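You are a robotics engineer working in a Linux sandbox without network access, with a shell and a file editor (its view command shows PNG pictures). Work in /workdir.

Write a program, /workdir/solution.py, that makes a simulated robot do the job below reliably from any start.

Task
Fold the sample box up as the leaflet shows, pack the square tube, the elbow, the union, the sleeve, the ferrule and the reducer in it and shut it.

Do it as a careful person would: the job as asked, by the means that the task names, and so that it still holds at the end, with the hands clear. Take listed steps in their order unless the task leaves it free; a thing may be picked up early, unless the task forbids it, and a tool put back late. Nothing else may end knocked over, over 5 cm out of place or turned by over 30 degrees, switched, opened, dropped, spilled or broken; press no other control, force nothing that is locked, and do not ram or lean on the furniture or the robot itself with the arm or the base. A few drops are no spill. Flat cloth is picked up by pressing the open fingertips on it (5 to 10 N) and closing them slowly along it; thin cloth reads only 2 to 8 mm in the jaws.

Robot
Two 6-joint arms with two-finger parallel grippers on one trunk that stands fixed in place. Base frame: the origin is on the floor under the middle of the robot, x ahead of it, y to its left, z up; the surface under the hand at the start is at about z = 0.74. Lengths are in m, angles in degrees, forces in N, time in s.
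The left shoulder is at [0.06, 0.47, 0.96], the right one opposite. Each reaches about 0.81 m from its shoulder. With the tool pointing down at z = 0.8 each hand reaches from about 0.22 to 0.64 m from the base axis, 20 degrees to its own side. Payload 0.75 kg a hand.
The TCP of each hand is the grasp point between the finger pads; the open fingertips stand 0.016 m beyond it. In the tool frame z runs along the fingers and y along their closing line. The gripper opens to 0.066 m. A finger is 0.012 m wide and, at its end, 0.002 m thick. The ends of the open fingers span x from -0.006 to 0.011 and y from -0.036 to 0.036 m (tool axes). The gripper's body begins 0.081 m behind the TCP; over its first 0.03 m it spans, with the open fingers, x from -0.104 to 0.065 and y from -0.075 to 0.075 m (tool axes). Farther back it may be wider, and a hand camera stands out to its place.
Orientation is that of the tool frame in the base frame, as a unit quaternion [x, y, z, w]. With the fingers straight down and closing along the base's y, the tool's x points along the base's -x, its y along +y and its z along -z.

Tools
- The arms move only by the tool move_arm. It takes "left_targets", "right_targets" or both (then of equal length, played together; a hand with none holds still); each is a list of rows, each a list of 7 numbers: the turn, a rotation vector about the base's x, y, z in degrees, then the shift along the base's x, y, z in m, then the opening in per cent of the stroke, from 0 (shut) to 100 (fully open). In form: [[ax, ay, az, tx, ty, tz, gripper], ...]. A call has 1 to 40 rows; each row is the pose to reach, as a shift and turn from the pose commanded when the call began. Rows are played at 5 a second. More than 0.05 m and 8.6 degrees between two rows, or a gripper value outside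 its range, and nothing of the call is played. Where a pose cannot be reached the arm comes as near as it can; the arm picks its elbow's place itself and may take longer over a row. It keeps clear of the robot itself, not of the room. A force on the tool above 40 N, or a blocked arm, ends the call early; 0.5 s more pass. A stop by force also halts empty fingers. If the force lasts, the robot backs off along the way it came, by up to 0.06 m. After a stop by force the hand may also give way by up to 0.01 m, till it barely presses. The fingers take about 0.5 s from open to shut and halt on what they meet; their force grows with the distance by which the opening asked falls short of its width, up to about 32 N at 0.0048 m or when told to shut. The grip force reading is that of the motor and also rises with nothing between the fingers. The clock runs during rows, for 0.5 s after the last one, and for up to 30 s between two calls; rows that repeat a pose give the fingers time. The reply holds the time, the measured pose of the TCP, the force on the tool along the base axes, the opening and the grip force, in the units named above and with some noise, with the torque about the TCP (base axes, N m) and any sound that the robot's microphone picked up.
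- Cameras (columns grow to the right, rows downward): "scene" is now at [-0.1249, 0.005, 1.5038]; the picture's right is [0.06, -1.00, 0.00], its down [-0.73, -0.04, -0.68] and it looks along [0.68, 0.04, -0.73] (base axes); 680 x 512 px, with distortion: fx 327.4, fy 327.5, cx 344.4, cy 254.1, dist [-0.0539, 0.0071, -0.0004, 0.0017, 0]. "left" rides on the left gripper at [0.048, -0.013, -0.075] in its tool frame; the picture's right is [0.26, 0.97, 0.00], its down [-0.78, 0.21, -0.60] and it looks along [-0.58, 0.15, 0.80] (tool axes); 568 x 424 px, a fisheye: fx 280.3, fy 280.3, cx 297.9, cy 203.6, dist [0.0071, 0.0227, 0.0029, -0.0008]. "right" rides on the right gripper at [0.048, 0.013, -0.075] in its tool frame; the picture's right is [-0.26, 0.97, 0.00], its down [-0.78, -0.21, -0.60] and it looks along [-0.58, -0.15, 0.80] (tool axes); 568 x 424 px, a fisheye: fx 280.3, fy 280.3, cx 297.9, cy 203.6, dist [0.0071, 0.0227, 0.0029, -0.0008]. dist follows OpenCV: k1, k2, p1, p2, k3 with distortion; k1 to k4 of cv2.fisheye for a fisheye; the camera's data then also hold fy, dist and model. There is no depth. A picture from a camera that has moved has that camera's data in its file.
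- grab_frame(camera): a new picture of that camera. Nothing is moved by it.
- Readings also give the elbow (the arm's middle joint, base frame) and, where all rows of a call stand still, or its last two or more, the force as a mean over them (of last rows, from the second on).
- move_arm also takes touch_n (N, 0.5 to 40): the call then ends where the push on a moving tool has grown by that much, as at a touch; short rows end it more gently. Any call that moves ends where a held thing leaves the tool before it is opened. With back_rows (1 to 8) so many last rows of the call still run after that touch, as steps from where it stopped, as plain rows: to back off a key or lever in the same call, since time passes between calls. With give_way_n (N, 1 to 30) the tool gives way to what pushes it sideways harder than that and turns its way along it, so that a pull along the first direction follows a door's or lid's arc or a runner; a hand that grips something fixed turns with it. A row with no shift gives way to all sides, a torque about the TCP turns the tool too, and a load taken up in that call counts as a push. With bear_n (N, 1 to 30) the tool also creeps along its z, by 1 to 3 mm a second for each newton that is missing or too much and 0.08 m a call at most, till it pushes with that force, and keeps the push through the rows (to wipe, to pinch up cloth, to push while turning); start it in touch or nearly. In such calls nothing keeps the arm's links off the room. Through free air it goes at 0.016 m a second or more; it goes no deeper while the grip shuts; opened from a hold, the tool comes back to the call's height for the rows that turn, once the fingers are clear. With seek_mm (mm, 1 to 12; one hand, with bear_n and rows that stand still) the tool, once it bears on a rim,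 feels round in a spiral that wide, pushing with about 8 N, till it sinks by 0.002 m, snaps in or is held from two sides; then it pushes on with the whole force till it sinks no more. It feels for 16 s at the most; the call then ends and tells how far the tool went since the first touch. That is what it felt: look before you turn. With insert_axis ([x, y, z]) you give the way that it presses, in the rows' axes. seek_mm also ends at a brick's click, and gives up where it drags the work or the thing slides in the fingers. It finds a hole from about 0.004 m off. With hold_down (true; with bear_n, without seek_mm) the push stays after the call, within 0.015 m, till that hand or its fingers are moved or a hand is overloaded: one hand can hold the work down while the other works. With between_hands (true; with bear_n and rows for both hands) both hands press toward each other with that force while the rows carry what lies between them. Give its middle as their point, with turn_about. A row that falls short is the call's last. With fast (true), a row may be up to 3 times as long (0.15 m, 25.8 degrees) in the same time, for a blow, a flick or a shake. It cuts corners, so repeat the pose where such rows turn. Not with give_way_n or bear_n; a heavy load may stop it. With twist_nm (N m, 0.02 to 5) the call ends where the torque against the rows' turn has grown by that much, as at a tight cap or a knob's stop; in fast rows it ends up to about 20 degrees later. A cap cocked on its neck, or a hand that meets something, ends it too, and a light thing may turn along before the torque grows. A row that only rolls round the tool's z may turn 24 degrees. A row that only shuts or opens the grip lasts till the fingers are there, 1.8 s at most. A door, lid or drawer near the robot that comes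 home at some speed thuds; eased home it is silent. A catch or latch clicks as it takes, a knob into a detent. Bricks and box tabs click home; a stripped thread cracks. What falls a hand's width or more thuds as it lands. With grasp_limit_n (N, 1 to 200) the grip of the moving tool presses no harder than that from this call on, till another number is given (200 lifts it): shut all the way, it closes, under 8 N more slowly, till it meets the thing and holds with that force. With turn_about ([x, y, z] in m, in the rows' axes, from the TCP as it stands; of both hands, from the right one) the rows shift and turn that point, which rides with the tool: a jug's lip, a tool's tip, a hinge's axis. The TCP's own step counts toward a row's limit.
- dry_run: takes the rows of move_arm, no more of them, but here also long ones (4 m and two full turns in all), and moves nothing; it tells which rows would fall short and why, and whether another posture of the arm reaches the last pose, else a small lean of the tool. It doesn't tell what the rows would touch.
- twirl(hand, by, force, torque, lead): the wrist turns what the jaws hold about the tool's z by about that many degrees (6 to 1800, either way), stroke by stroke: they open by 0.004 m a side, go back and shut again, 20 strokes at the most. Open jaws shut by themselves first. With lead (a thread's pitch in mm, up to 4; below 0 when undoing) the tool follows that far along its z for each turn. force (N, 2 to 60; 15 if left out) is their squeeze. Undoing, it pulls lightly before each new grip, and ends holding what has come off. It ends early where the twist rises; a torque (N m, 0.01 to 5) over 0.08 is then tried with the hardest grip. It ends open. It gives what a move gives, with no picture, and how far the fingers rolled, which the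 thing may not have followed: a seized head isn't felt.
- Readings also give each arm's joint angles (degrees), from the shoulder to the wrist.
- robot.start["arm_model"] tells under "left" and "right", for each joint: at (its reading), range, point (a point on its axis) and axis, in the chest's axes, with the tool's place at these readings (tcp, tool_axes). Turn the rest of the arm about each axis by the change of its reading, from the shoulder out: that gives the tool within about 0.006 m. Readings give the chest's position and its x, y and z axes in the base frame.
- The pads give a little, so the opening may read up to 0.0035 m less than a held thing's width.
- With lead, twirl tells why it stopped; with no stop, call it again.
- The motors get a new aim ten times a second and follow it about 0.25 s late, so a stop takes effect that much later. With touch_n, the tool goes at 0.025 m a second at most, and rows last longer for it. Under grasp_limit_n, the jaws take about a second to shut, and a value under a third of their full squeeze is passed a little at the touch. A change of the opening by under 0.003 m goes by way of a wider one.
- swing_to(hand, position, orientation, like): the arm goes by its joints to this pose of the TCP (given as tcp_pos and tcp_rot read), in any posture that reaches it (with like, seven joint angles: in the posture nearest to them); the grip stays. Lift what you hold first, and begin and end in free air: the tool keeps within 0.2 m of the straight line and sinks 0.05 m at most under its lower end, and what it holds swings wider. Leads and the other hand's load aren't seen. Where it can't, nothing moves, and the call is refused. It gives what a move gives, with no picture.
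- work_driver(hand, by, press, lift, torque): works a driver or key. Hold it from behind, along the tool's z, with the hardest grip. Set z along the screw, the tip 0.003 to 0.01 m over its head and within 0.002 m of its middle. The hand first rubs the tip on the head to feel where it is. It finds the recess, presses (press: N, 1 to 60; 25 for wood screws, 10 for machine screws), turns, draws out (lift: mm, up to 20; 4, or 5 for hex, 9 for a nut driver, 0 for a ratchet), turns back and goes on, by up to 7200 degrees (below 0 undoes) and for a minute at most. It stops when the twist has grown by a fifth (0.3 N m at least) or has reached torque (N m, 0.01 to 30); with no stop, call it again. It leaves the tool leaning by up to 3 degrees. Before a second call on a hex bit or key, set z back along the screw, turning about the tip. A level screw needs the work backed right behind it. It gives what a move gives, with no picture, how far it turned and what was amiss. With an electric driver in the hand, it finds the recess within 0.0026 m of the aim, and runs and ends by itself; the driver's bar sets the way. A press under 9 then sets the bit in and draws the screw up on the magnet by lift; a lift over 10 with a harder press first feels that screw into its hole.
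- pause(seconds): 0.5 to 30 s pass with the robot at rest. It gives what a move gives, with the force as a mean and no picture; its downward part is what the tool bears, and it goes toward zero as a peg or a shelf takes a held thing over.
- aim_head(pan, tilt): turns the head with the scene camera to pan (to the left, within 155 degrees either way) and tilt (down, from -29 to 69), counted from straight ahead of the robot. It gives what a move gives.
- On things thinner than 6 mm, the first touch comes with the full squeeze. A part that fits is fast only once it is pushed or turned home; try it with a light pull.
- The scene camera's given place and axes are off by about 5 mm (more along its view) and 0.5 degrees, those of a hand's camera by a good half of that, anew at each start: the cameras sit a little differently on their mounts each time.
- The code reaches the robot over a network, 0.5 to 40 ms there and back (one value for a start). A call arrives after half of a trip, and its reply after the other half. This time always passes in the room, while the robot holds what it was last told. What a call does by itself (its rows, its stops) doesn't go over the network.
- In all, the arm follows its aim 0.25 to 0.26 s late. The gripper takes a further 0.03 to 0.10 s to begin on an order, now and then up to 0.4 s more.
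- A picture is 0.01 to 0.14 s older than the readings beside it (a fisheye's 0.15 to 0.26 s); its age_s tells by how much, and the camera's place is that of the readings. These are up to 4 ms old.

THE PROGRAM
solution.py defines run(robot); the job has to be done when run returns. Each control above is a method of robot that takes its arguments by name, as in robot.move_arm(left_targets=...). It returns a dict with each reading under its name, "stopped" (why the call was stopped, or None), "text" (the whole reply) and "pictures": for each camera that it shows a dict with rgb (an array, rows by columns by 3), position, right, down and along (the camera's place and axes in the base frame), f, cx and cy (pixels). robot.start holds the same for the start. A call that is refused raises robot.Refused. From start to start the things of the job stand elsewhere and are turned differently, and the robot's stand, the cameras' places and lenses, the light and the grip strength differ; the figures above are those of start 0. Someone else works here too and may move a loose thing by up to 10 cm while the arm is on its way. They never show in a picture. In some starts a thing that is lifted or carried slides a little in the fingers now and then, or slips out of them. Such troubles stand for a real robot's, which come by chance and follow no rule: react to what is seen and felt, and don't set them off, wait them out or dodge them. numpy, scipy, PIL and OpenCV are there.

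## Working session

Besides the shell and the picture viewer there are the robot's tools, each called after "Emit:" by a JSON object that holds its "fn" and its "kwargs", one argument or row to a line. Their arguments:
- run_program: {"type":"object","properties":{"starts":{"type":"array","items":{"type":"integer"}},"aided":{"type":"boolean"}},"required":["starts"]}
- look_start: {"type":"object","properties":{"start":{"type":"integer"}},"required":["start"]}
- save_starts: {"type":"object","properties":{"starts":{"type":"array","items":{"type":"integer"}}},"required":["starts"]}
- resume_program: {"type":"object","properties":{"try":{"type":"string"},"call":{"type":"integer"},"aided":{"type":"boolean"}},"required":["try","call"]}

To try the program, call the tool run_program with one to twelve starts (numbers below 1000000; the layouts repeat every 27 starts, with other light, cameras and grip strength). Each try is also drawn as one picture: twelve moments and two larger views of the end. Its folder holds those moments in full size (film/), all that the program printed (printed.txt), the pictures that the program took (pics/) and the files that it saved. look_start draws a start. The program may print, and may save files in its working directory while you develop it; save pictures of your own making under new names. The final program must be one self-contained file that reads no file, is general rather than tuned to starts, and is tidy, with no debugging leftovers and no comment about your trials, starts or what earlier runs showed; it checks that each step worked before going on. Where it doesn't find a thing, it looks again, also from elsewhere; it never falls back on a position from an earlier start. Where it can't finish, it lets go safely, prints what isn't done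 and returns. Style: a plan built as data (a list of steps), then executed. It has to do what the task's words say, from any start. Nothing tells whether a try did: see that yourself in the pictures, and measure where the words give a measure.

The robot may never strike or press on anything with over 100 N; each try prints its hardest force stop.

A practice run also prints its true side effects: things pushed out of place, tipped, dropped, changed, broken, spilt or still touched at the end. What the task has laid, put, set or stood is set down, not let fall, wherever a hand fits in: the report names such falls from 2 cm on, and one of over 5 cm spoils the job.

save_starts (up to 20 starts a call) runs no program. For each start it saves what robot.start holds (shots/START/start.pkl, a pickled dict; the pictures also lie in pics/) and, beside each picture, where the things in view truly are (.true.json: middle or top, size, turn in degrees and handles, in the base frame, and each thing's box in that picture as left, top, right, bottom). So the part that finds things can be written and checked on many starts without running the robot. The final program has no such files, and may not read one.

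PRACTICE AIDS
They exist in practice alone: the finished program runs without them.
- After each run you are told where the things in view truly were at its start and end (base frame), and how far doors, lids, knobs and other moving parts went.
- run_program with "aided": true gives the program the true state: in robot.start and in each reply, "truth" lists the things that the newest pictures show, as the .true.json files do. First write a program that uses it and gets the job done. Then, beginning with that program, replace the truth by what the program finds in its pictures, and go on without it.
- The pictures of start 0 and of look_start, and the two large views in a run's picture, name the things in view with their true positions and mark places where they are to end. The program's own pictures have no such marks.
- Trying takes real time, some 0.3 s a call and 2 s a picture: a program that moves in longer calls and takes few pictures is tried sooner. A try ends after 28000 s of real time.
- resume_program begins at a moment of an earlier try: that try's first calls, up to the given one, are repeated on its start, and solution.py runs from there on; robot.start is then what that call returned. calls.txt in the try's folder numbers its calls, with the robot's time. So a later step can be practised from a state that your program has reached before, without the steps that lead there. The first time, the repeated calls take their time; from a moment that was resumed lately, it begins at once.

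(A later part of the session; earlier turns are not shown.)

```bash
cd /workdir; ls; wc -l src/*.py tools/*.py exp/*.py; cat src/a_geom.py src/b_arm.py
```

```text
exp
pics
runs
shots
solution.py
src
start0
tools
  139 src/a_geom.py
  162 src/b_arm.py
  216 src/c_box.py
  108 src/d_rig.py
   47 src/e_calib.py
   36 src/f_track.py
  131 src/g_job.py
   36 tools/ba.py
    6 tools/build.py
   33 tools/cam.py
   99 tools/dev.py
   53 tools/flat.py
   23 tools/fric.py
   25 tools/kin.py
   25 tools/kp.py
   11 tools/lib.py
   16 tools/mont.py
   33 exp/e1.py
   23 exp/e2.py
   15 exp/e3.py
   16 exp/e4.py
    6 exp/e5.py
   23 exp/e6.py
 1282 total
import cv2
import numpy as np
from scipy.ndimage import gaussian_filter, map_coordinates
from scipy.optimize import least_squares
from scipy.spatial.transform import Rotation

TABLE = 0.74
CARD = 0.0016
X, Y, Z = np.eye(3)


class Trouble(Exception):
    """A step that could not be done."""


# ---------------------------------------------------------------- geometry

def unit(v):
    v = np.asarray(v, float)
    return v / (np.linalg.norm(v, axis=-1, keepdims=True) + 1e-12)


def rot(vector):
    """Rotation matrix of a rotation vector in radians."""
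    return cv2.Rodrigues(np.asarray(vector, float))[0]


def rotvec(matrix):
    return Rotation.from_matrix(matrix).as_rotvec()


def frame(place=(0, 0, 0), axes=None):
    pose = np.eye(4)
    pose[:3, 3] = place
    if axes is not None:
        pose[:3, :3] = axes
    return pose


def turn(axis, degrees, pivot=(0, 0, 0)):
    """The rigid motion that turns about an axis through a pivot."""
    axes = rot(unit(axis) * np.radians(degrees))
    return frame(pivot - axes @ np.asarray(pivot, float), axes)


def inverse(pose):
    return frame(-pose[:3, :3].T @ pose[:3, 3], pose[:3, :3].T)


def apply(pose, points):
    return np.asarray(points, float) @ pose[:3, :3].T + pose[:3, 3]


def twist(values):
    """A small motion given as rotation vector and shift."""
    return frame(values[3:6], rot(values[:3]))


def blend(first, second, share):
    step = rotvec(second[:3, :3] @ first[:3, :3].T)
    return frame(first[:3, 3] + share * (second[:3, 3] - first[:3, 3]), rot(step * share) @ first[:3, :3])


def apart(first, second):
    """Distance and angle (degrees) between two poses."""
    return (np.linalg.norm(first[:3, 3] - second[:3, 3]),
            np.degrees(np.linalg.norm(rotvec(second[:3, :3] @ first[:3, :3].T))))


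def wrap(degrees):
    return (degrees + 180) % 360 - 180


def heading(degrees):
    return np.array([np.cos(np.radians(degrees)), np.sin(np.radians(degrees)), 0.0])


def bearing(vector):
    return np.degrees(np.arctan2(vector[1], vector[0]))


def tool_axes(along, closing):
    """Tool axes with the fingers along one direction and their closing line nearest to another."""
    z = unit(along)
    y = unit(closing - z * np.dot(closing, z))
    return np.column_stack([np.cross(y, z), y, z])


# ---------------------------------------------------------------- pictures

class Picture:
    """One picture with its lens, its pose in the room and two maps: log brightness and log red/blue."""

    def __init__(self, data):
        self.rgb = np.asarray(data["rgb"])[..., :3]
        axes = Rotation.from_matrix(np.column_stack([data["right"], data["down"], data["along"]])).as_matrix()
        self.pose = frame(data["position"], axes)
        self.focal = np.array([data["f"], data.get("fy", data["f"])], float)
        self.centre = np.array([data["cx"], data["cy"]], float)
        self.dist = np.array(data.get("dist", np.zeros(5)), float)
        self.fisheye = data.get("model") == "fisheye"
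        values = self.rgb.astype(np.float32) + 4
        self.warmth = gaussian_filter(np.log(values[..., 0] / values[..., 2]), 0.8)
        self.light = gaussian_filter(np.log(values.mean(2)), 0.7)
        self.hidden = np.zeros(self.light.shape, np.float32)

    def lens(self, local):
        """Pixels of points given in the camera's frame."""
        k = self.dist
        if self.fisheye:
            radius = np.hypot(local[..., 0], local[..., 1]) + 1e-12
            angle = np.minimum(np.arctan2(radius, local[..., 2]), 1.7)
            a2 = angle * angle
            scale = angle * (1 + a2 * (k[0] + a2 * (k[1] + a2 * (k[2] + a2 * k[3])))) / radius
            return local[..., :2] * scale[..., None] * self.focal + self.centre
        depth = np.maximum(local[..., 2], 1e-3)
        x, y = local[..., 0] / depth, local[..., 1] / depth
        r2 = np.minimum(x * x + y * y, 3.0)
        gain = 1 + r2 * (k[0] + r2 * (k[1] + r2 * k[4]))
        bent = np.stack([x * gain + 2 * k[2] * x * y + k[3] * (r2 + 2 * x * x),
                         y * gain + k[2] * (r2 + 2 * y * y) + 2 * k[3] * x * y], -1)
        return bent * self.focal + self.centre

    def project(self, points):
        return self.lens(apply(inverse(self.pose), points))

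    def rays(self, pixels):
        pixels = np.asarray(pixels, float).reshape(-1, 1, 2)
        matrix = np.array([[self.focal[0], 0, self.centre[0]], [0, self.focal[1], self.centre[1]], [0, 0, 1]])
        undo = cv2.fisheye.undistortPoints if self.fisheye else cv2.undistortPoints
        flat = undo(pixels, matrix, self.dist).reshape(-1, 2)
        return unit(np.column_stack([flat, np.ones(len(flat))])) @ self.pose[:3, :3].T

    def on_plane(self, pixels, height):
        rays = self.rays(pixels)
        return self.pose[:3, 3] + rays * ((height - self.pose[2, 3]) / rays[:, 2])[:, None]

    def sample(self, image, pixels, outside=0.0):
        return map_coordinates(image, [pixels[..., 1], pixels[..., 0]], order=1, cval=outside)


# ---------------------------------------------------------------- arms

JOINTS = [0, 1, 3, 4, 5, 6]
STROKE = 0.066
TIP = np.array([0.003, 0.0, 0.0168])
MOUNTS = {"left": frame((0.0482, -0.0127, -0.0748), rot((-0.5439, -0.4181, 1.2644))),
          "right": frame((0.0482, 0.0128, -0.0742), rot((-0.4481, -0.5825, 1.7594)))}
FINGER = np.array([(0.008, 0.0, 0.0168), (-0.0019, 0.0, 0.0169), (-0.0273, 0.0069, -0.055), (0.0165, 0.0199, -0.025),
                   (0.008, 0.0024, 0.0168), (-0.0019, 0.002, 0.0169), (-0.013, 0.02, -0.025), (-0.028, 0.026, -0.055),
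                   (0.028, 0.0069, -0.042), (0.028, 0.026, -0.042), (0.028, 0.0069, -0.055), (0.028, 0.026, -0.06),
                   (-0.02, 0.008, -0.081), (0.02, 0.008, -0.081), (-0.02, 0.03, -0.081), (0.02, 0.03, -0.081)])
STIFFNESS = np.array([110.0, 265.0, 227.0, 15.0, 37.0, 10.0])


class Arm:
    """Kinematics of one arm, its calibration and the play that friction leaves in its joints."""

    def __init__(self, start, side):
        model = start["arm_model"][side]
        self.side = side
        self.sign = 1 if side == "left" else -1
        self.zero = np.radians(np.array(model["at"])[JOINTS])
        self.limits = np.radians(np.array(model["range"])[JOINTS])
        self.pivots = np.array(model["point"])[JOINTS] + start["chest position"]
        self.axes = unit(np.array(model["axis"])[JOINTS])
        self.home = frame(np.add(model["tcp"], start["chest position"]),
                          Rotation.from_matrix(np.array(model["tool_axes"]).T).as_matrix())
        self.shoulder = self.pivots[1]
        self.offsets = np.zeros(6)
        self.mount = MOUNTS[side]
        self.way = np.zeros(6)
        self.opening = STROKE
        self.push = np.zeros(3)
        self.read(start)
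        self.order = self.reading.copy()
        self.goal, self.aim = self.pose, self.q

    def chain(self, q):
        """The flange pose at these joint angles, with each joint's axis and a point on it."""
        axes, place = np.eye(3), np.zeros(3)
        lines, points = [], []
        for axis, pivot, angle in zip(self.axes, self.pivots, q - self.zero):
            lines.append(axes @ axis)
            points.append(axes @ pivot + place)
            step = rot(axis * angle)
            place = place + axes @ (pivot - step @ pivot)
            axes = axes @ step
        return frame(place, axes) @ self.home, np.array(lines), np.array(points)

    def jacobian(self, q):
        pose, lines, points = self.chain(q)
        return pose, np.vstack([np.cross(lines, pose[:3, 3] - points).T, lines.T])

    def invert(self, target, q, rounds=40, damping=2e-6):
        """Joint angles near q that bring the flange to the target, and the error that is left."""
        for _ in range(rounds):
            pose, jacobian = self.jacobian(q)
            error = np.r_[target[:3, 3] - pose[:3, 3], 0.2 * rotvec(target[:3, :3] @ pose[:3, :3].T)]
            if np.linalg.norm(error) < 3e-5:
                break
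            jacobian[3:] *= 0.2
            step = jacobian.T @ np.linalg.solve(jacobian @ jacobian.T + damping * np.eye(6), error)
            q = np.clip(q + step * min(1.0, 0.3 / np.abs(step).max()), *self.limits.T)
        return q, np.linalg.norm(error)

    def true_pose(self, q):
        return self.chain(q + self.offsets)[0]

    def solve(self, pose, q):
        """Joint readings at which the fingers truly stand at this pose."""
        q, error = self.invert(pose, q + self.offsets)
        return q - self.offsets, error

    def read(self, reply):
        self.reading = frame(reply[self.side + "_tcp_pos"], Rotation.from_quat(reply[self.side + "_tcp_rot"]).as_matrix())
        rough = np.radians(np.array(reply[self.side + "_joint angles"])[JOINTS])
        self.q = self.invert(self.reading, rough, 2, 2e-3)[0]
        self.gap = reply[self.side + "_finger_gap"]
        self.force = np.array(reply[self.side + "_ft_force"])

    @property
    def pose(self):
        return self.true_pose(self.q)

    def lag(self, q):
        """How far each joint sags under the arm's weight, and how far friction makes it trail its order."""
        pose, lines, points = self.chain(q)
        hand = pose[:3, 3] - 0.1 * pose[:3, 2]
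        arm_lever = np.cross(0.3 * points[2] + 0.35 * points[4] + 0.35 * hand - points[1], lines[1])[2]
        hand_lever = np.cross(hand - points[4], lines[4])[2]
        return (np.radians([0, 3.6 * arm_lever, 0.33, 0, 2.8 * hand_lever, 0]),
                np.radians([0.14, 0.4 + 1.9 * arm_lever, 0.38, 0.12, 0.22, 0.14]))

    def orders(self, path, pushes):
        """Poses to command so that the joints, lagging by their play, follow a path of joint angles."""
        poses = []
        for q, push in zip(path, pushes):
            aim = q + self.jacobian(q)[1][:3].T @ push / STIFFNESS
            moved = np.abs(aim - self.aim) > np.radians(0.06)
            self.way, self.aim = np.where(moved, np.sign(aim - self.aim), self.way), np.where(moved, aim, self.aim)
            sag, play = self.lag(q)
            poses.append(self.chain(aim + self.way * play - sag)[0])
        return poses

    def postures(self, pose):
        """The sets of joint readings that reach a pose, elbow up."""
        wrist = pose[:3, 3] - 0.2 * pose[:3, 2] - self.shoulder
        swing = -self.sign * np.arctan2(wrist[1], wrist[0])
        first = self.solve(pose, self.q)
        found = [first[0]] if first[1] < 3e-4 else []
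        for roll, pitch, spin in ((0, 1, 0), (0, 1, 2.2), (0, 1, -2.2), (1.5, 1, -1.5), (-1.5, 1, 1.5), (0, -0.5, 1), (0, -0.5, -1)):
            if found:
                break
            q, error = self.solve(pose, np.array([swing, 0.5, 1.5, roll, pitch, spin]))
            found += [q] * bool(error < 3e-4)
        for q in found[:1]:
            flipped = q + self.offsets
            flipped[3:] = flipped[3] + np.pi, -flipped[4], flipped[5] + np.pi
            flipped[[3, 5]] = (flipped[[3, 5]] + np.pi) % (2 * np.pi) - np.pi
            other, error = self.solve(pose, flipped - self.offsets)
            found += [other] * bool(error < 3e-4)
        return found


def finger_points(gap):
    """The corners of both fingers in the tool's frame."""
    return np.array([(FINGER + (0, gap / 2, 0)) * (1, side, 1) for side in (-1, 1)])


def hand_at(point, axes, finger=0, gap=0.0):
    """The tool pose that puts the tip of one finger (-1 or 1; 0 for the middle) on a point."""
    return frame(np.asarray(point) - axes @ (TIP + Y * finger * gap / 2), axes)


def fit_mount(pictures, side):
    """Where the hand's camera sits on the tool, from the outline of the open fingertips."""
    light = np.exp(np.percentile([picture.light for picture in pictures], 75, axis=0))
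    places, ways = [], []
    for sign, corners in zip((-1, 1), finger_points(STROKE)):
        for first, second, count, sense in ((4, 3, 14, -1), (0, 1, 6, 1), (1, 2, 18, 1)):
            for share in np.linspace(0.12, 0.8, count):
                places.append(corners[first] + share * (corners[second] - corners[first]))
                ways.append((corners[second] - corners[first]) * sign * sense)
    places, ways = np.array(places), np.array(ways)

    def pixels(shift, points):
        return pictures[0].lens(apply(inverse(MOUNTS[side]), points - shift))

    shift = np.zeros(3)
    for span in (32, 24, 16, 10, 6, 3):
        spots = pixels(shift, places)
        across = unit((pixels(shift, places + 1e-3 * ways) - spots) @ [[0, 1], [-1, 0]])
        steps = np.arange(-span - 2, span + 2.01, 0.25)
        profile = pictures[0].sample(light, spots[:, None] + across[:, None] * steps[:, None])
        rise = (profile[:, 12:-4] - profile[:, 4:-12]) * (profile[:, :-16] < 0.7 * profile[:, 16:])
        found = spots + across * steps[8:-8][rise.argmax(1)][:, None]
        clear = rise.max(1) > 15
        shift = least_squares(lambda s: np.r_[((pixels(s, places) - found) * across).sum(1) * clear, s / 0.01],
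                              shift, x_scale=0.001, loss="cauchy", f_scale=span / 5).x
    return frame(shift) @ MOUNTS[side]
```

```bash
cd /workdir; cat src/c_box.py src/d_rig.py
```

```text
# ---------------------------------------------------------------- the box

def mirrored(half):
    return half + [(-x, y) for x, y in reversed(half)]


def blank_panels():
    """Each panel of the flat blank: its parent, a point on its crease, the way it extends from there, its outline.

    The blank's frame has its origin in the middle of the floor, y toward the lid and z up.
    """
    panels = {
        "floor": (None, (0, 0), Y, mirrored([(0.101, -0.0746), (0.101, 0.0746)])),
        "front": ("floor", (0, -0.0746), -Y, mirrored([(0.1015, -0.1288), (0.1015, -0.0746)])),
        "top": ("front", (0, -0.1288), -Y, mirrored([(0.099, -0.1333), (0.099, -0.1288)])),
        "inner": ("top", (0, -0.1333), -Y, mirrored([(0.096, -0.185), (0.099, -0.1333)])),
        "back": ("floor", (0, 0.0746), Y, mirrored([(0.101, 0.0746), (0.101, 0.1285)])),
        "lid": ("back", (0, 0.1285), Y, mirrored([(0.0975, 0.1285), (0.0975, 0.2705)])),
        "flap": ("lid", (0, 0.2705), Y, mirrored([(0.093, 0.2705), (0.0805, 0.317)])),
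    }
    side = [(0.101, -0.0722), (0.1553, -0.0722), (0.1553, 0.0722), (0.101, 0.0722)]
    front_ear = [(0.1033, -0.1305), (0.1445, -0.1305), (0.1535, -0.111), (0.1535, -0.0722), (0.1033, -0.0722)]
    back_ear = [(0.1033, 0.0722), (0.1535, 0.0722), (0.1535, 0.112), (0.1435, 0.1315), (0.1033, 0.1315)]
    wing = [(0.0975, 0.1345), (0.105, 0.1362), (0.113, 0.141), (0.129, 0.1585), (0.144, 0.186), (0.144, 0.2495),
            (0.0975, 0.266)]
    for sign, mark in ((1, "+"), (-1, "-")):
        for name, parent, pivot, way, outline in (
                ("side", "floor", (0.101, 0), X, side),
                ("front ear", "side" + mark, (0.128, -0.0722), -Y, front_ear),
                ("back ear", "side" + mark, (0.128, 0.0722), Y, back_ear),
                ("wing", "lid", (0.0975, 0.2), X, wing)):
            panels[name + mark] = (parent, (sign * pivot[0], pivot[1]), way * [sign, 1, 1],
                                   [(sign * x, y) for x, y in outline[::sign]])
    return {name: (parent, np.array([*pivot, 0.0]), way, np.array([(x, y, 0.0) for x, y in outline]))
            for name, (parent, pivot, way, outline) in panels.items()}


PANELS = blank_panels()
NAMES = list(PANELS)


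def carried_by(name):
    """The panel and all that hang on it."""
    return [name] + [further for other in NAMES if PANELS[other][0] == name for further in carried_by(other)]


def edge_samples(step=0.005):
    """Points along the cut edges and creases: panel, place, outward normal and the panel beyond a crease (or -1)."""
    rows = []
    for index, (name, (parent, pivot, way, outline)) in enumerate(PANELS.items()):
        for first, second in zip(outline, np.roll(outline, -1, 0)):
            length = np.linalg.norm(second - first)
            normal = np.cross(unit(second - first), Z)
            count = int(length / step) if length > 0.007 else 0
            for share in (np.arange(count) + 0.5) / max(count, 1):
                place = first + share * (second - first)
                if any(PANELS[child][0] == name and abs((place - PANELS[child][1]) @ PANELS[child][2]) < 1e-4
                       for child in NAMES):
                    continue
                crease = parent is not None and abs((place - pivot) @ way) < 1e-4
                rows.append((index, place, normal, NAMES.index(parent) if crease else -1))
    return [np.array(column) for column in zip(*rows)]


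EDGES = edge_samples()


class Box:
    """Where the floor of the box lies and how far each crease is folded (degrees)."""

    def __init__(self, pose, angles=None):
        self.pose = pose
        self.angles = dict.fromkeys(NAMES[1:], 0.0) | (angles or {})

    def changed(self, angles):
        return Box(self.pose, self.angles | angles)

    def frames(self):
        """For each panel, the motion that takes its flat outline to where it is."""
        frames = {"floor": self.pose}
        for name, (parent, pivot, way, _) in PANELS.items():
            if parent:
                frames[name] = frames[parent] @ turn(np.cross(way, Z), self.angles[name], pivot)
        return frames

    def corners(self):
        return {name: apply(pose, PANELS[name][3]) for name, pose in self.frames().items()}

    def cast(self, origin, rays):
        """For each ray, the first panel that it meets (-1 for none) and how far away."""
        nearest, which = np.full(len(rays), np.inf), np.full(len(rays), -1)
        for index, (name, pose) in enumerate(self.frames().items()):
            start, ways = apply(inverse(pose), origin), rays @ pose[:3, :3]
            reach = -start[2] / np.where(np.abs(ways[:, 2]) < 1e-9, 1e-9, ways[:, 2])
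            outline = PANELS[name][3][:, :2]
            sides = np.roll(outline, -1, 0) - outline
            inward = np.column_stack([-sides[:, 1], sides[:, 0]])
            spots = start[:2] + ways[:, :2] * reach[:, None]
            hit = (spots @ inward.T >= (outline * inward).sum(1)).all(1) & (reach > 0) & (reach < nearest)
            nearest[hit], which[hit] = reach[hit], index
        return which, nearest


def match_edges(picture, box, span):
    """Looks up to span pixels across each visible edge of the box for that edge in the picture.

    Gives, for the edges in view: panel, place on the flat blank, direction of search, pixel found and weight.
    """
    panel, flat, normal, beyond = EDGES
    frames = np.array(list(box.frames().values()))[panel]
    axes, eye = frames[:, :3, :3], picture.pose[:3, 3]
    places = np.einsum("nij,nj->ni", axes, flat) + frames[:, :3, 3]
    outward = np.einsum("nij,nj->ni", axes, normal)
    sight = unit(eye - places)
    facing = (axes[:, :, 2] * sight).sum(1)
    lift = np.sign(facing) * np.where((beyond < 0) & ((outward * sight).sum(1) > 0), -0.5, 0.5) * CARD
    flat = flat + np.outer(lift, Z)
    places = places + axes[:, :, 2] * lift[:, None]
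    pixels = picture.project(places)
    tangent = picture.project(places + 1e-4 * np.cross(axes[:, :, 2], outward)) - pixels
    across = unit(np.column_stack([tangent[:, 1], -tangent[:, 0]]))
    across *= np.sign(((picture.project(places + 1e-4 * outward) - pixels) * across).sum(1))[:, None]
    distance = np.linalg.norm(eye - places, axis=1)
    seen = (box.cast(eye, -sight)[1] > distance - 0.006) & (picture.sample(picture.hidden, pixels, 1) < 0.5)
    panel, flat, beyond, pixels, across, distance = (a[seen] for a in (panel, flat, beyond, pixels, across, distance))
    if not seen.any():
        return panel, flat, across, pixels, distance
    margin = np.maximum(2.5, 0.004 * picture.focal[0] / distance)[:, None]
    inside = box.cast(eye, picture.rays(pixels - across * margin))[0]
    outside = box.cast(eye, picture.rays(pixels + across * margin))[0]
    normals = np.array([pose[:3, 2] for pose in box.frames().values()])
    rim = (inside >= 0) & (outside < 0)
    level = (inside >= 0) & (outside >= 0) & ((normals[inside] * normals[outside]).sum(1) > 0.97)
    line = level & (beyond >= 0)
    fold = (inside >= 0) & (outside >= 0) & ~level

    steps = np.arange(-span - 4, span + 4.01, 0.5)
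    grid = pixels[:, None] + across[:, None] * steps[:, None]
    warmth, light = picture.sample(picture.warmth, grid), picture.sample(picture.light, grid)
    blocked = picture.sample(picture.hidden, grid, 1) > 0.1
    score = np.zeros((len(pixels), len(steps) - 16))
    score[rim] = (warmth[:, 5:-11] - warmth[:, 11:-5])[rim] / 0.25
    if span <= 8:
        score[line] = ((light[:, :-16] + light[:, 16:]) / 2 - light[:, 8:-8])[line] / 0.05
    score[fold] = np.abs(light[:, 6:-10] - light[:, 10:-6])[fold] / 0.08
    score[blocked[:, :-16] | blocked[:, 16:] | blocked[:, 8:-8]] = 0
    rows = np.arange(len(pixels))
    best = np.clip((score * (1 - 0.5 * (steps[8:-8] / span) ** 2)).argmax(1), 1, score.shape[1] - 2)
    before, peak, after = score[rows, best - 1], score[rows, best], score[rows, best + 1]
    shift = steps[8:-8][best] + 0.25 * np.clip((before - after) / np.minimum(before - 2 * peak + after, -1e-9), -1, 1)
    weight = (peak > 0.55) * np.where(rim, 1.0, 0.35)
    keep = (rim | fold | (line & (span <= 8))) & ~blocked[:, len(steps) // 2]
    return panel[keep], flat[keep], across[keep], (pixels + across * shift[:, None])[keep], weight[keep]


def edge_equations(picture, box, match, creases):
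    """Misfit of matched edges in pixels, and its slopes by a twist of the box (about its middle) and by its creases."""
    panel, flat, across, found, _ = match
    frames = box.frames()
    poses = np.array(list(frames.values()))[panel]
    places = np.einsum("nij,nj->ni", poses[:, :3, :3], flat) + poses[:, :3, 3]
    pixels = picture.project(places)
    slope = np.column_stack([((picture.project(places + 1e-5 * axis) - pixels) * across).sum(1) / 1e-5 for axis in (X, Y, Z)])
    columns = [np.cross(places - box.pose[:3, 3], slope), slope]
    for name in creases:
        _, pivot, way, _ = PANELS[name]
        motion = np.cross(frames[name][:3, :3] @ np.cross(way, Z), places - apply(frames[name], pivot))
        columns.append(((motion * slope).sum(1) * np.isin(panel, [NAMES.index(n) for n in carried_by(name)]))[:, None])
    return ((found - pixels) * across).sum(1), np.hstack(columns)


def shifted(pose, step):
    """The pose after a twist about its own origin, in the room's axes."""
    return frame(pose[:3, 3] + step[3:6], rot(step[:3]) @ pose[:3, :3])


def fit_view(picture, box, spans):
    """Fits all six freedoms of the box to one picture. Gives the pose, its information matrix and the share that fits."""
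    box = Box(box.pose, box.angles)
    information, share = np.zeros((6, 6)), 0.0
    for span in spans:
        match = match_edges(picture, box, span)
        if len(match[0]) < 40:
            return box.pose, information, 0.0
        for _ in range(4):
            misfit, slopes = edge_equations(picture, box, match, [])
            weight = match[4] / (1 + (misfit / (0.2 * span + 0.1)) ** 2)
            information = slopes.T @ (slopes * weight[:, None])
            steady = np.diag([300] * 3 + [3e4] * 3) * span / 10
            box.pose = shifted(box.pose, np.linalg.solve(information + steady, slopes.T @ (weight * misfit)))
        share = ((np.abs(misfit) < 1.5) & (match[4] > 0)).mean()
    return box.pose, information, share


def find_blank(picture):
    """The flat blank's pose, by laying its outline over a top view of the table at every turn."""
    cell, low = 0.005, np.array([-0.2, -0.85])
    xs, ys = np.meshgrid(np.arange(260) * cell + low[0], np.arange(340) * cell + low[1], indexing="ij")
    pixels = picture.project(np.stack([xs, ys, np.full_like(xs, TABLE)], -1))
    warmth, light = picture.sample(picture.warmth, pixels), picture.sample(picture.light, pixels)
    bench = (xs > 0.2) & (xs < 0.75) & (np.abs(ys) < 0.55)
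    lit = light > np.percentile(light[bench], 80) - 0.75
    brown = np.clip((warmth - np.percentile(warmth[bench & lit], 30) - 0.27) / 0.15, -1, 1) * lit
    best = (-np.inf, None)
    for yaw in range(0, 360, 3):
        shape = np.zeros((151, 151), np.uint8)
        for _, _, _, outline in PANELS.values():
            cv2.fillConvexPoly(shape, np.round((apply(turn(Z, yaw), outline)[:, 1::-1] / cell + 75) * 8).astype(np.int32), 1, shift=3)
        template = 2.0 * shape - cv2.dilate(shape, np.ones((9, 9), np.uint8))
        _, score, _, (column, row) = cv2.minMaxLoc(cv2.matchTemplate(brown.astype(np.float32), template.astype(np.float32), cv2.TM_CCORR))
        if score / np.abs(template).sum() > best[0]:
            place = low + (np.array([row, column]) + 75) * cell
            best = (score / np.abs(template).sum(), frame([*place, TABLE + CARD / 2]) @ turn(Z, yaw))
    return best[1] if best[0] > 0.5 else None


# ---------------------------------------------------------------- the robot

class Way:
    """A way point of one hand: tool pose, finger gap (None keeps it) and the force that it is to press with."""

    def __init__(self, pose, gap=None, push=(0, 0, 0)):
        self.pose, self.gap, self.push = pose, gap, np.array(push, float)


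class Rig:
    """Moves the calibrated arms and takes pictures."""

    def __init__(self, robot):
        self.robot = robot
        self.arms = {side: Arm(robot.start, side) for side in ("left", "right")}
        self.scene_error = np.eye(4)
        self.heard = []

    def note(self, reply):
        for arm in self.arms.values():
            arm.read(reply)
        self.heard += [line for line in reply["text"].splitlines() if "sound" in line.lower() or "heard" in line.lower()]
        return reply

    def look(self, camera):
        picture = Picture(self.robot.grab_frame(camera=camera)["pictures"][camera])
        dark = picture.light < np.percentile(picture.light, 90) - 0.95
        dark &= picture.warmth < np.median(picture.warmth[dark]) + 0.3
        if camera == "scene":
            picture.pose = self.scene_error @ picture.pose
        else:
            arm = self.arms[camera]
            picture.pose, picture.q = arm.pose @ arm.mount, arm.q
        picture.hidden = cv2.dilate(cv2.morphologyEx(dark.astype(np.float32), cv2.MORPH_OPEN, np.ones((4, 4))), np.ones((5, 5)))
        return picture

    def swing(self, arm, q):
        """A move by the joints, after which the commanded pose is known anew."""
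        order = arm.chain(q)[0]
        arm.way = np.sign(q - arm.q)
        self.note(self.robot.swing_to(hand=arm.side, position=order[:3, 3].tolist(),
                                      orientation=Rotation.from_matrix(order[:3, :3]).as_quat().tolist(),
                                      like=np.degrees(np.insert(q, 2, 0)).tolist()))
        arm.order, arm.goal, arm.aim = order, arm.pose, arm.q

    def trace(self, arm, ways, speed, after=None):
        """Rows (joint readings, gap, push) along straight lines through the way points, from here or after a row."""
        rows, q = [], after[0] if after else arm.q
        last = Way(arm.true_pose(q), *after[1:]) if after else Way(arm.goal, arm.opening, arm.push)
        for way in ways:
            way = Way(way.pose, last.gap if way.gap is None else way.gap, way.push)
            distance, angle = apart(last.pose, way.pose)
            count = int(max(distance / (0.2 * speed), angle / min(6.0, 80 * speed), abs(way.gap - last.gap) / 0.025) + 0.999) or 1
            for share in np.arange(1, count + 1) / count:
                q, error = arm.solve(blend(last.pose, way.pose, share), q)
                if error > 0.002:
                    raise Trouble(f"the {arm.side} hand cannot reach {way.pose[:3, 3].round(3)}")
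                rows.append((q, last.gap + share * (way.gap - last.gap), last.push + share * (way.push - last.push)))
            last = way
        return rows

    def play(self, tracks, rest=1, **options):
        """Plays rows for one or both arms together; the shorter track waits at its end."""
        length = max(len(rows) for rows in tracks.values()) + rest
        orders = {}
        for arm, rows in tracks.items():
            rows = rows + rows[-1:] * (length - len(rows))
            poses = arm.orders([row[0] for row in rows], [row[2] for row in rows])
            orders[arm] = [(arm.order, arm.opening)] + [(pose, row[1]) for pose, row in zip(poses, rows)]
        steps = []
        for index in range(length):
            spans = [apart(rows[index][0], rows[index + 1][0]) for rows in orders.values()]
            count = int(max(max(distance / 0.048, angle / 8.3) for distance, angle in spans)) + 1
            steps += [{arm: (blend(rows[index][0], rows[index + 1][0], part / count), rows[index + 1][1])
                       for arm, rows in orders.items()} for part in range(1, count + 1)]
        for begin in range(0, len(steps), 40):
            part = steps[begin:begin + 40]
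            targets = {arm.side + "_targets": [
                [*np.degrees(rotvec(step[arm][0][:3, :3] @ arm.order[:3, :3].T)).tolist(),
                 *(step[arm][0][:3, 3] - arm.order[:3, 3]).tolist(), float(np.clip(step[arm][1] / STROKE, 0, 1) * 100)]
                for step in part] for arm in tracks}
            reply = self.note(self.robot.move_arm(**targets, **options))
            for arm in tracks:
                arm.order, arm.opening = part[-1][arm]
            if reply["stopped"]:
                for arm in tracks:
                    arm.order, arm.goal, arm.aim, arm.push = arm.reading.copy(), arm.pose, arm.q, np.zeros(3)
                return reply
        for arm, rows in tracks.items():
            arm.goal, arm.push = arm.true_pose(rows[-1][0]), rows[-1][2]
        return reply

    def move(self, arm, ways, speed=0.06, **options):
        return self.play({arm: self.trace(arm, ways, speed)}, **options)

    def glide(self, arm, q, gap=None, first=None):
        """Rows that take the joints straight to a posture."""
        gap, first = arm.opening if gap is None else gap, arm.q if first is None else first
        count = int(max(np.abs(q - first).max() / 0.16, apart(arm.true_pose(first), arm.true_pose(q))[0] / 0.03)) + 1
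        return [(first + (q - first) * share, gap, np.zeros(3)) for share in np.arange(1, count + 1) / count]

    def posture(self, arm, pose):
        found = arm.postures(pose)
        if not found:
            raise Trouble(f"the {arm.side} hand cannot reach {pose[:3, 3].round(3)}")
        return min(found, key=lambda q: np.abs(q - arm.q)[3:].sum() + 0.5 * abs(q[3]))
```

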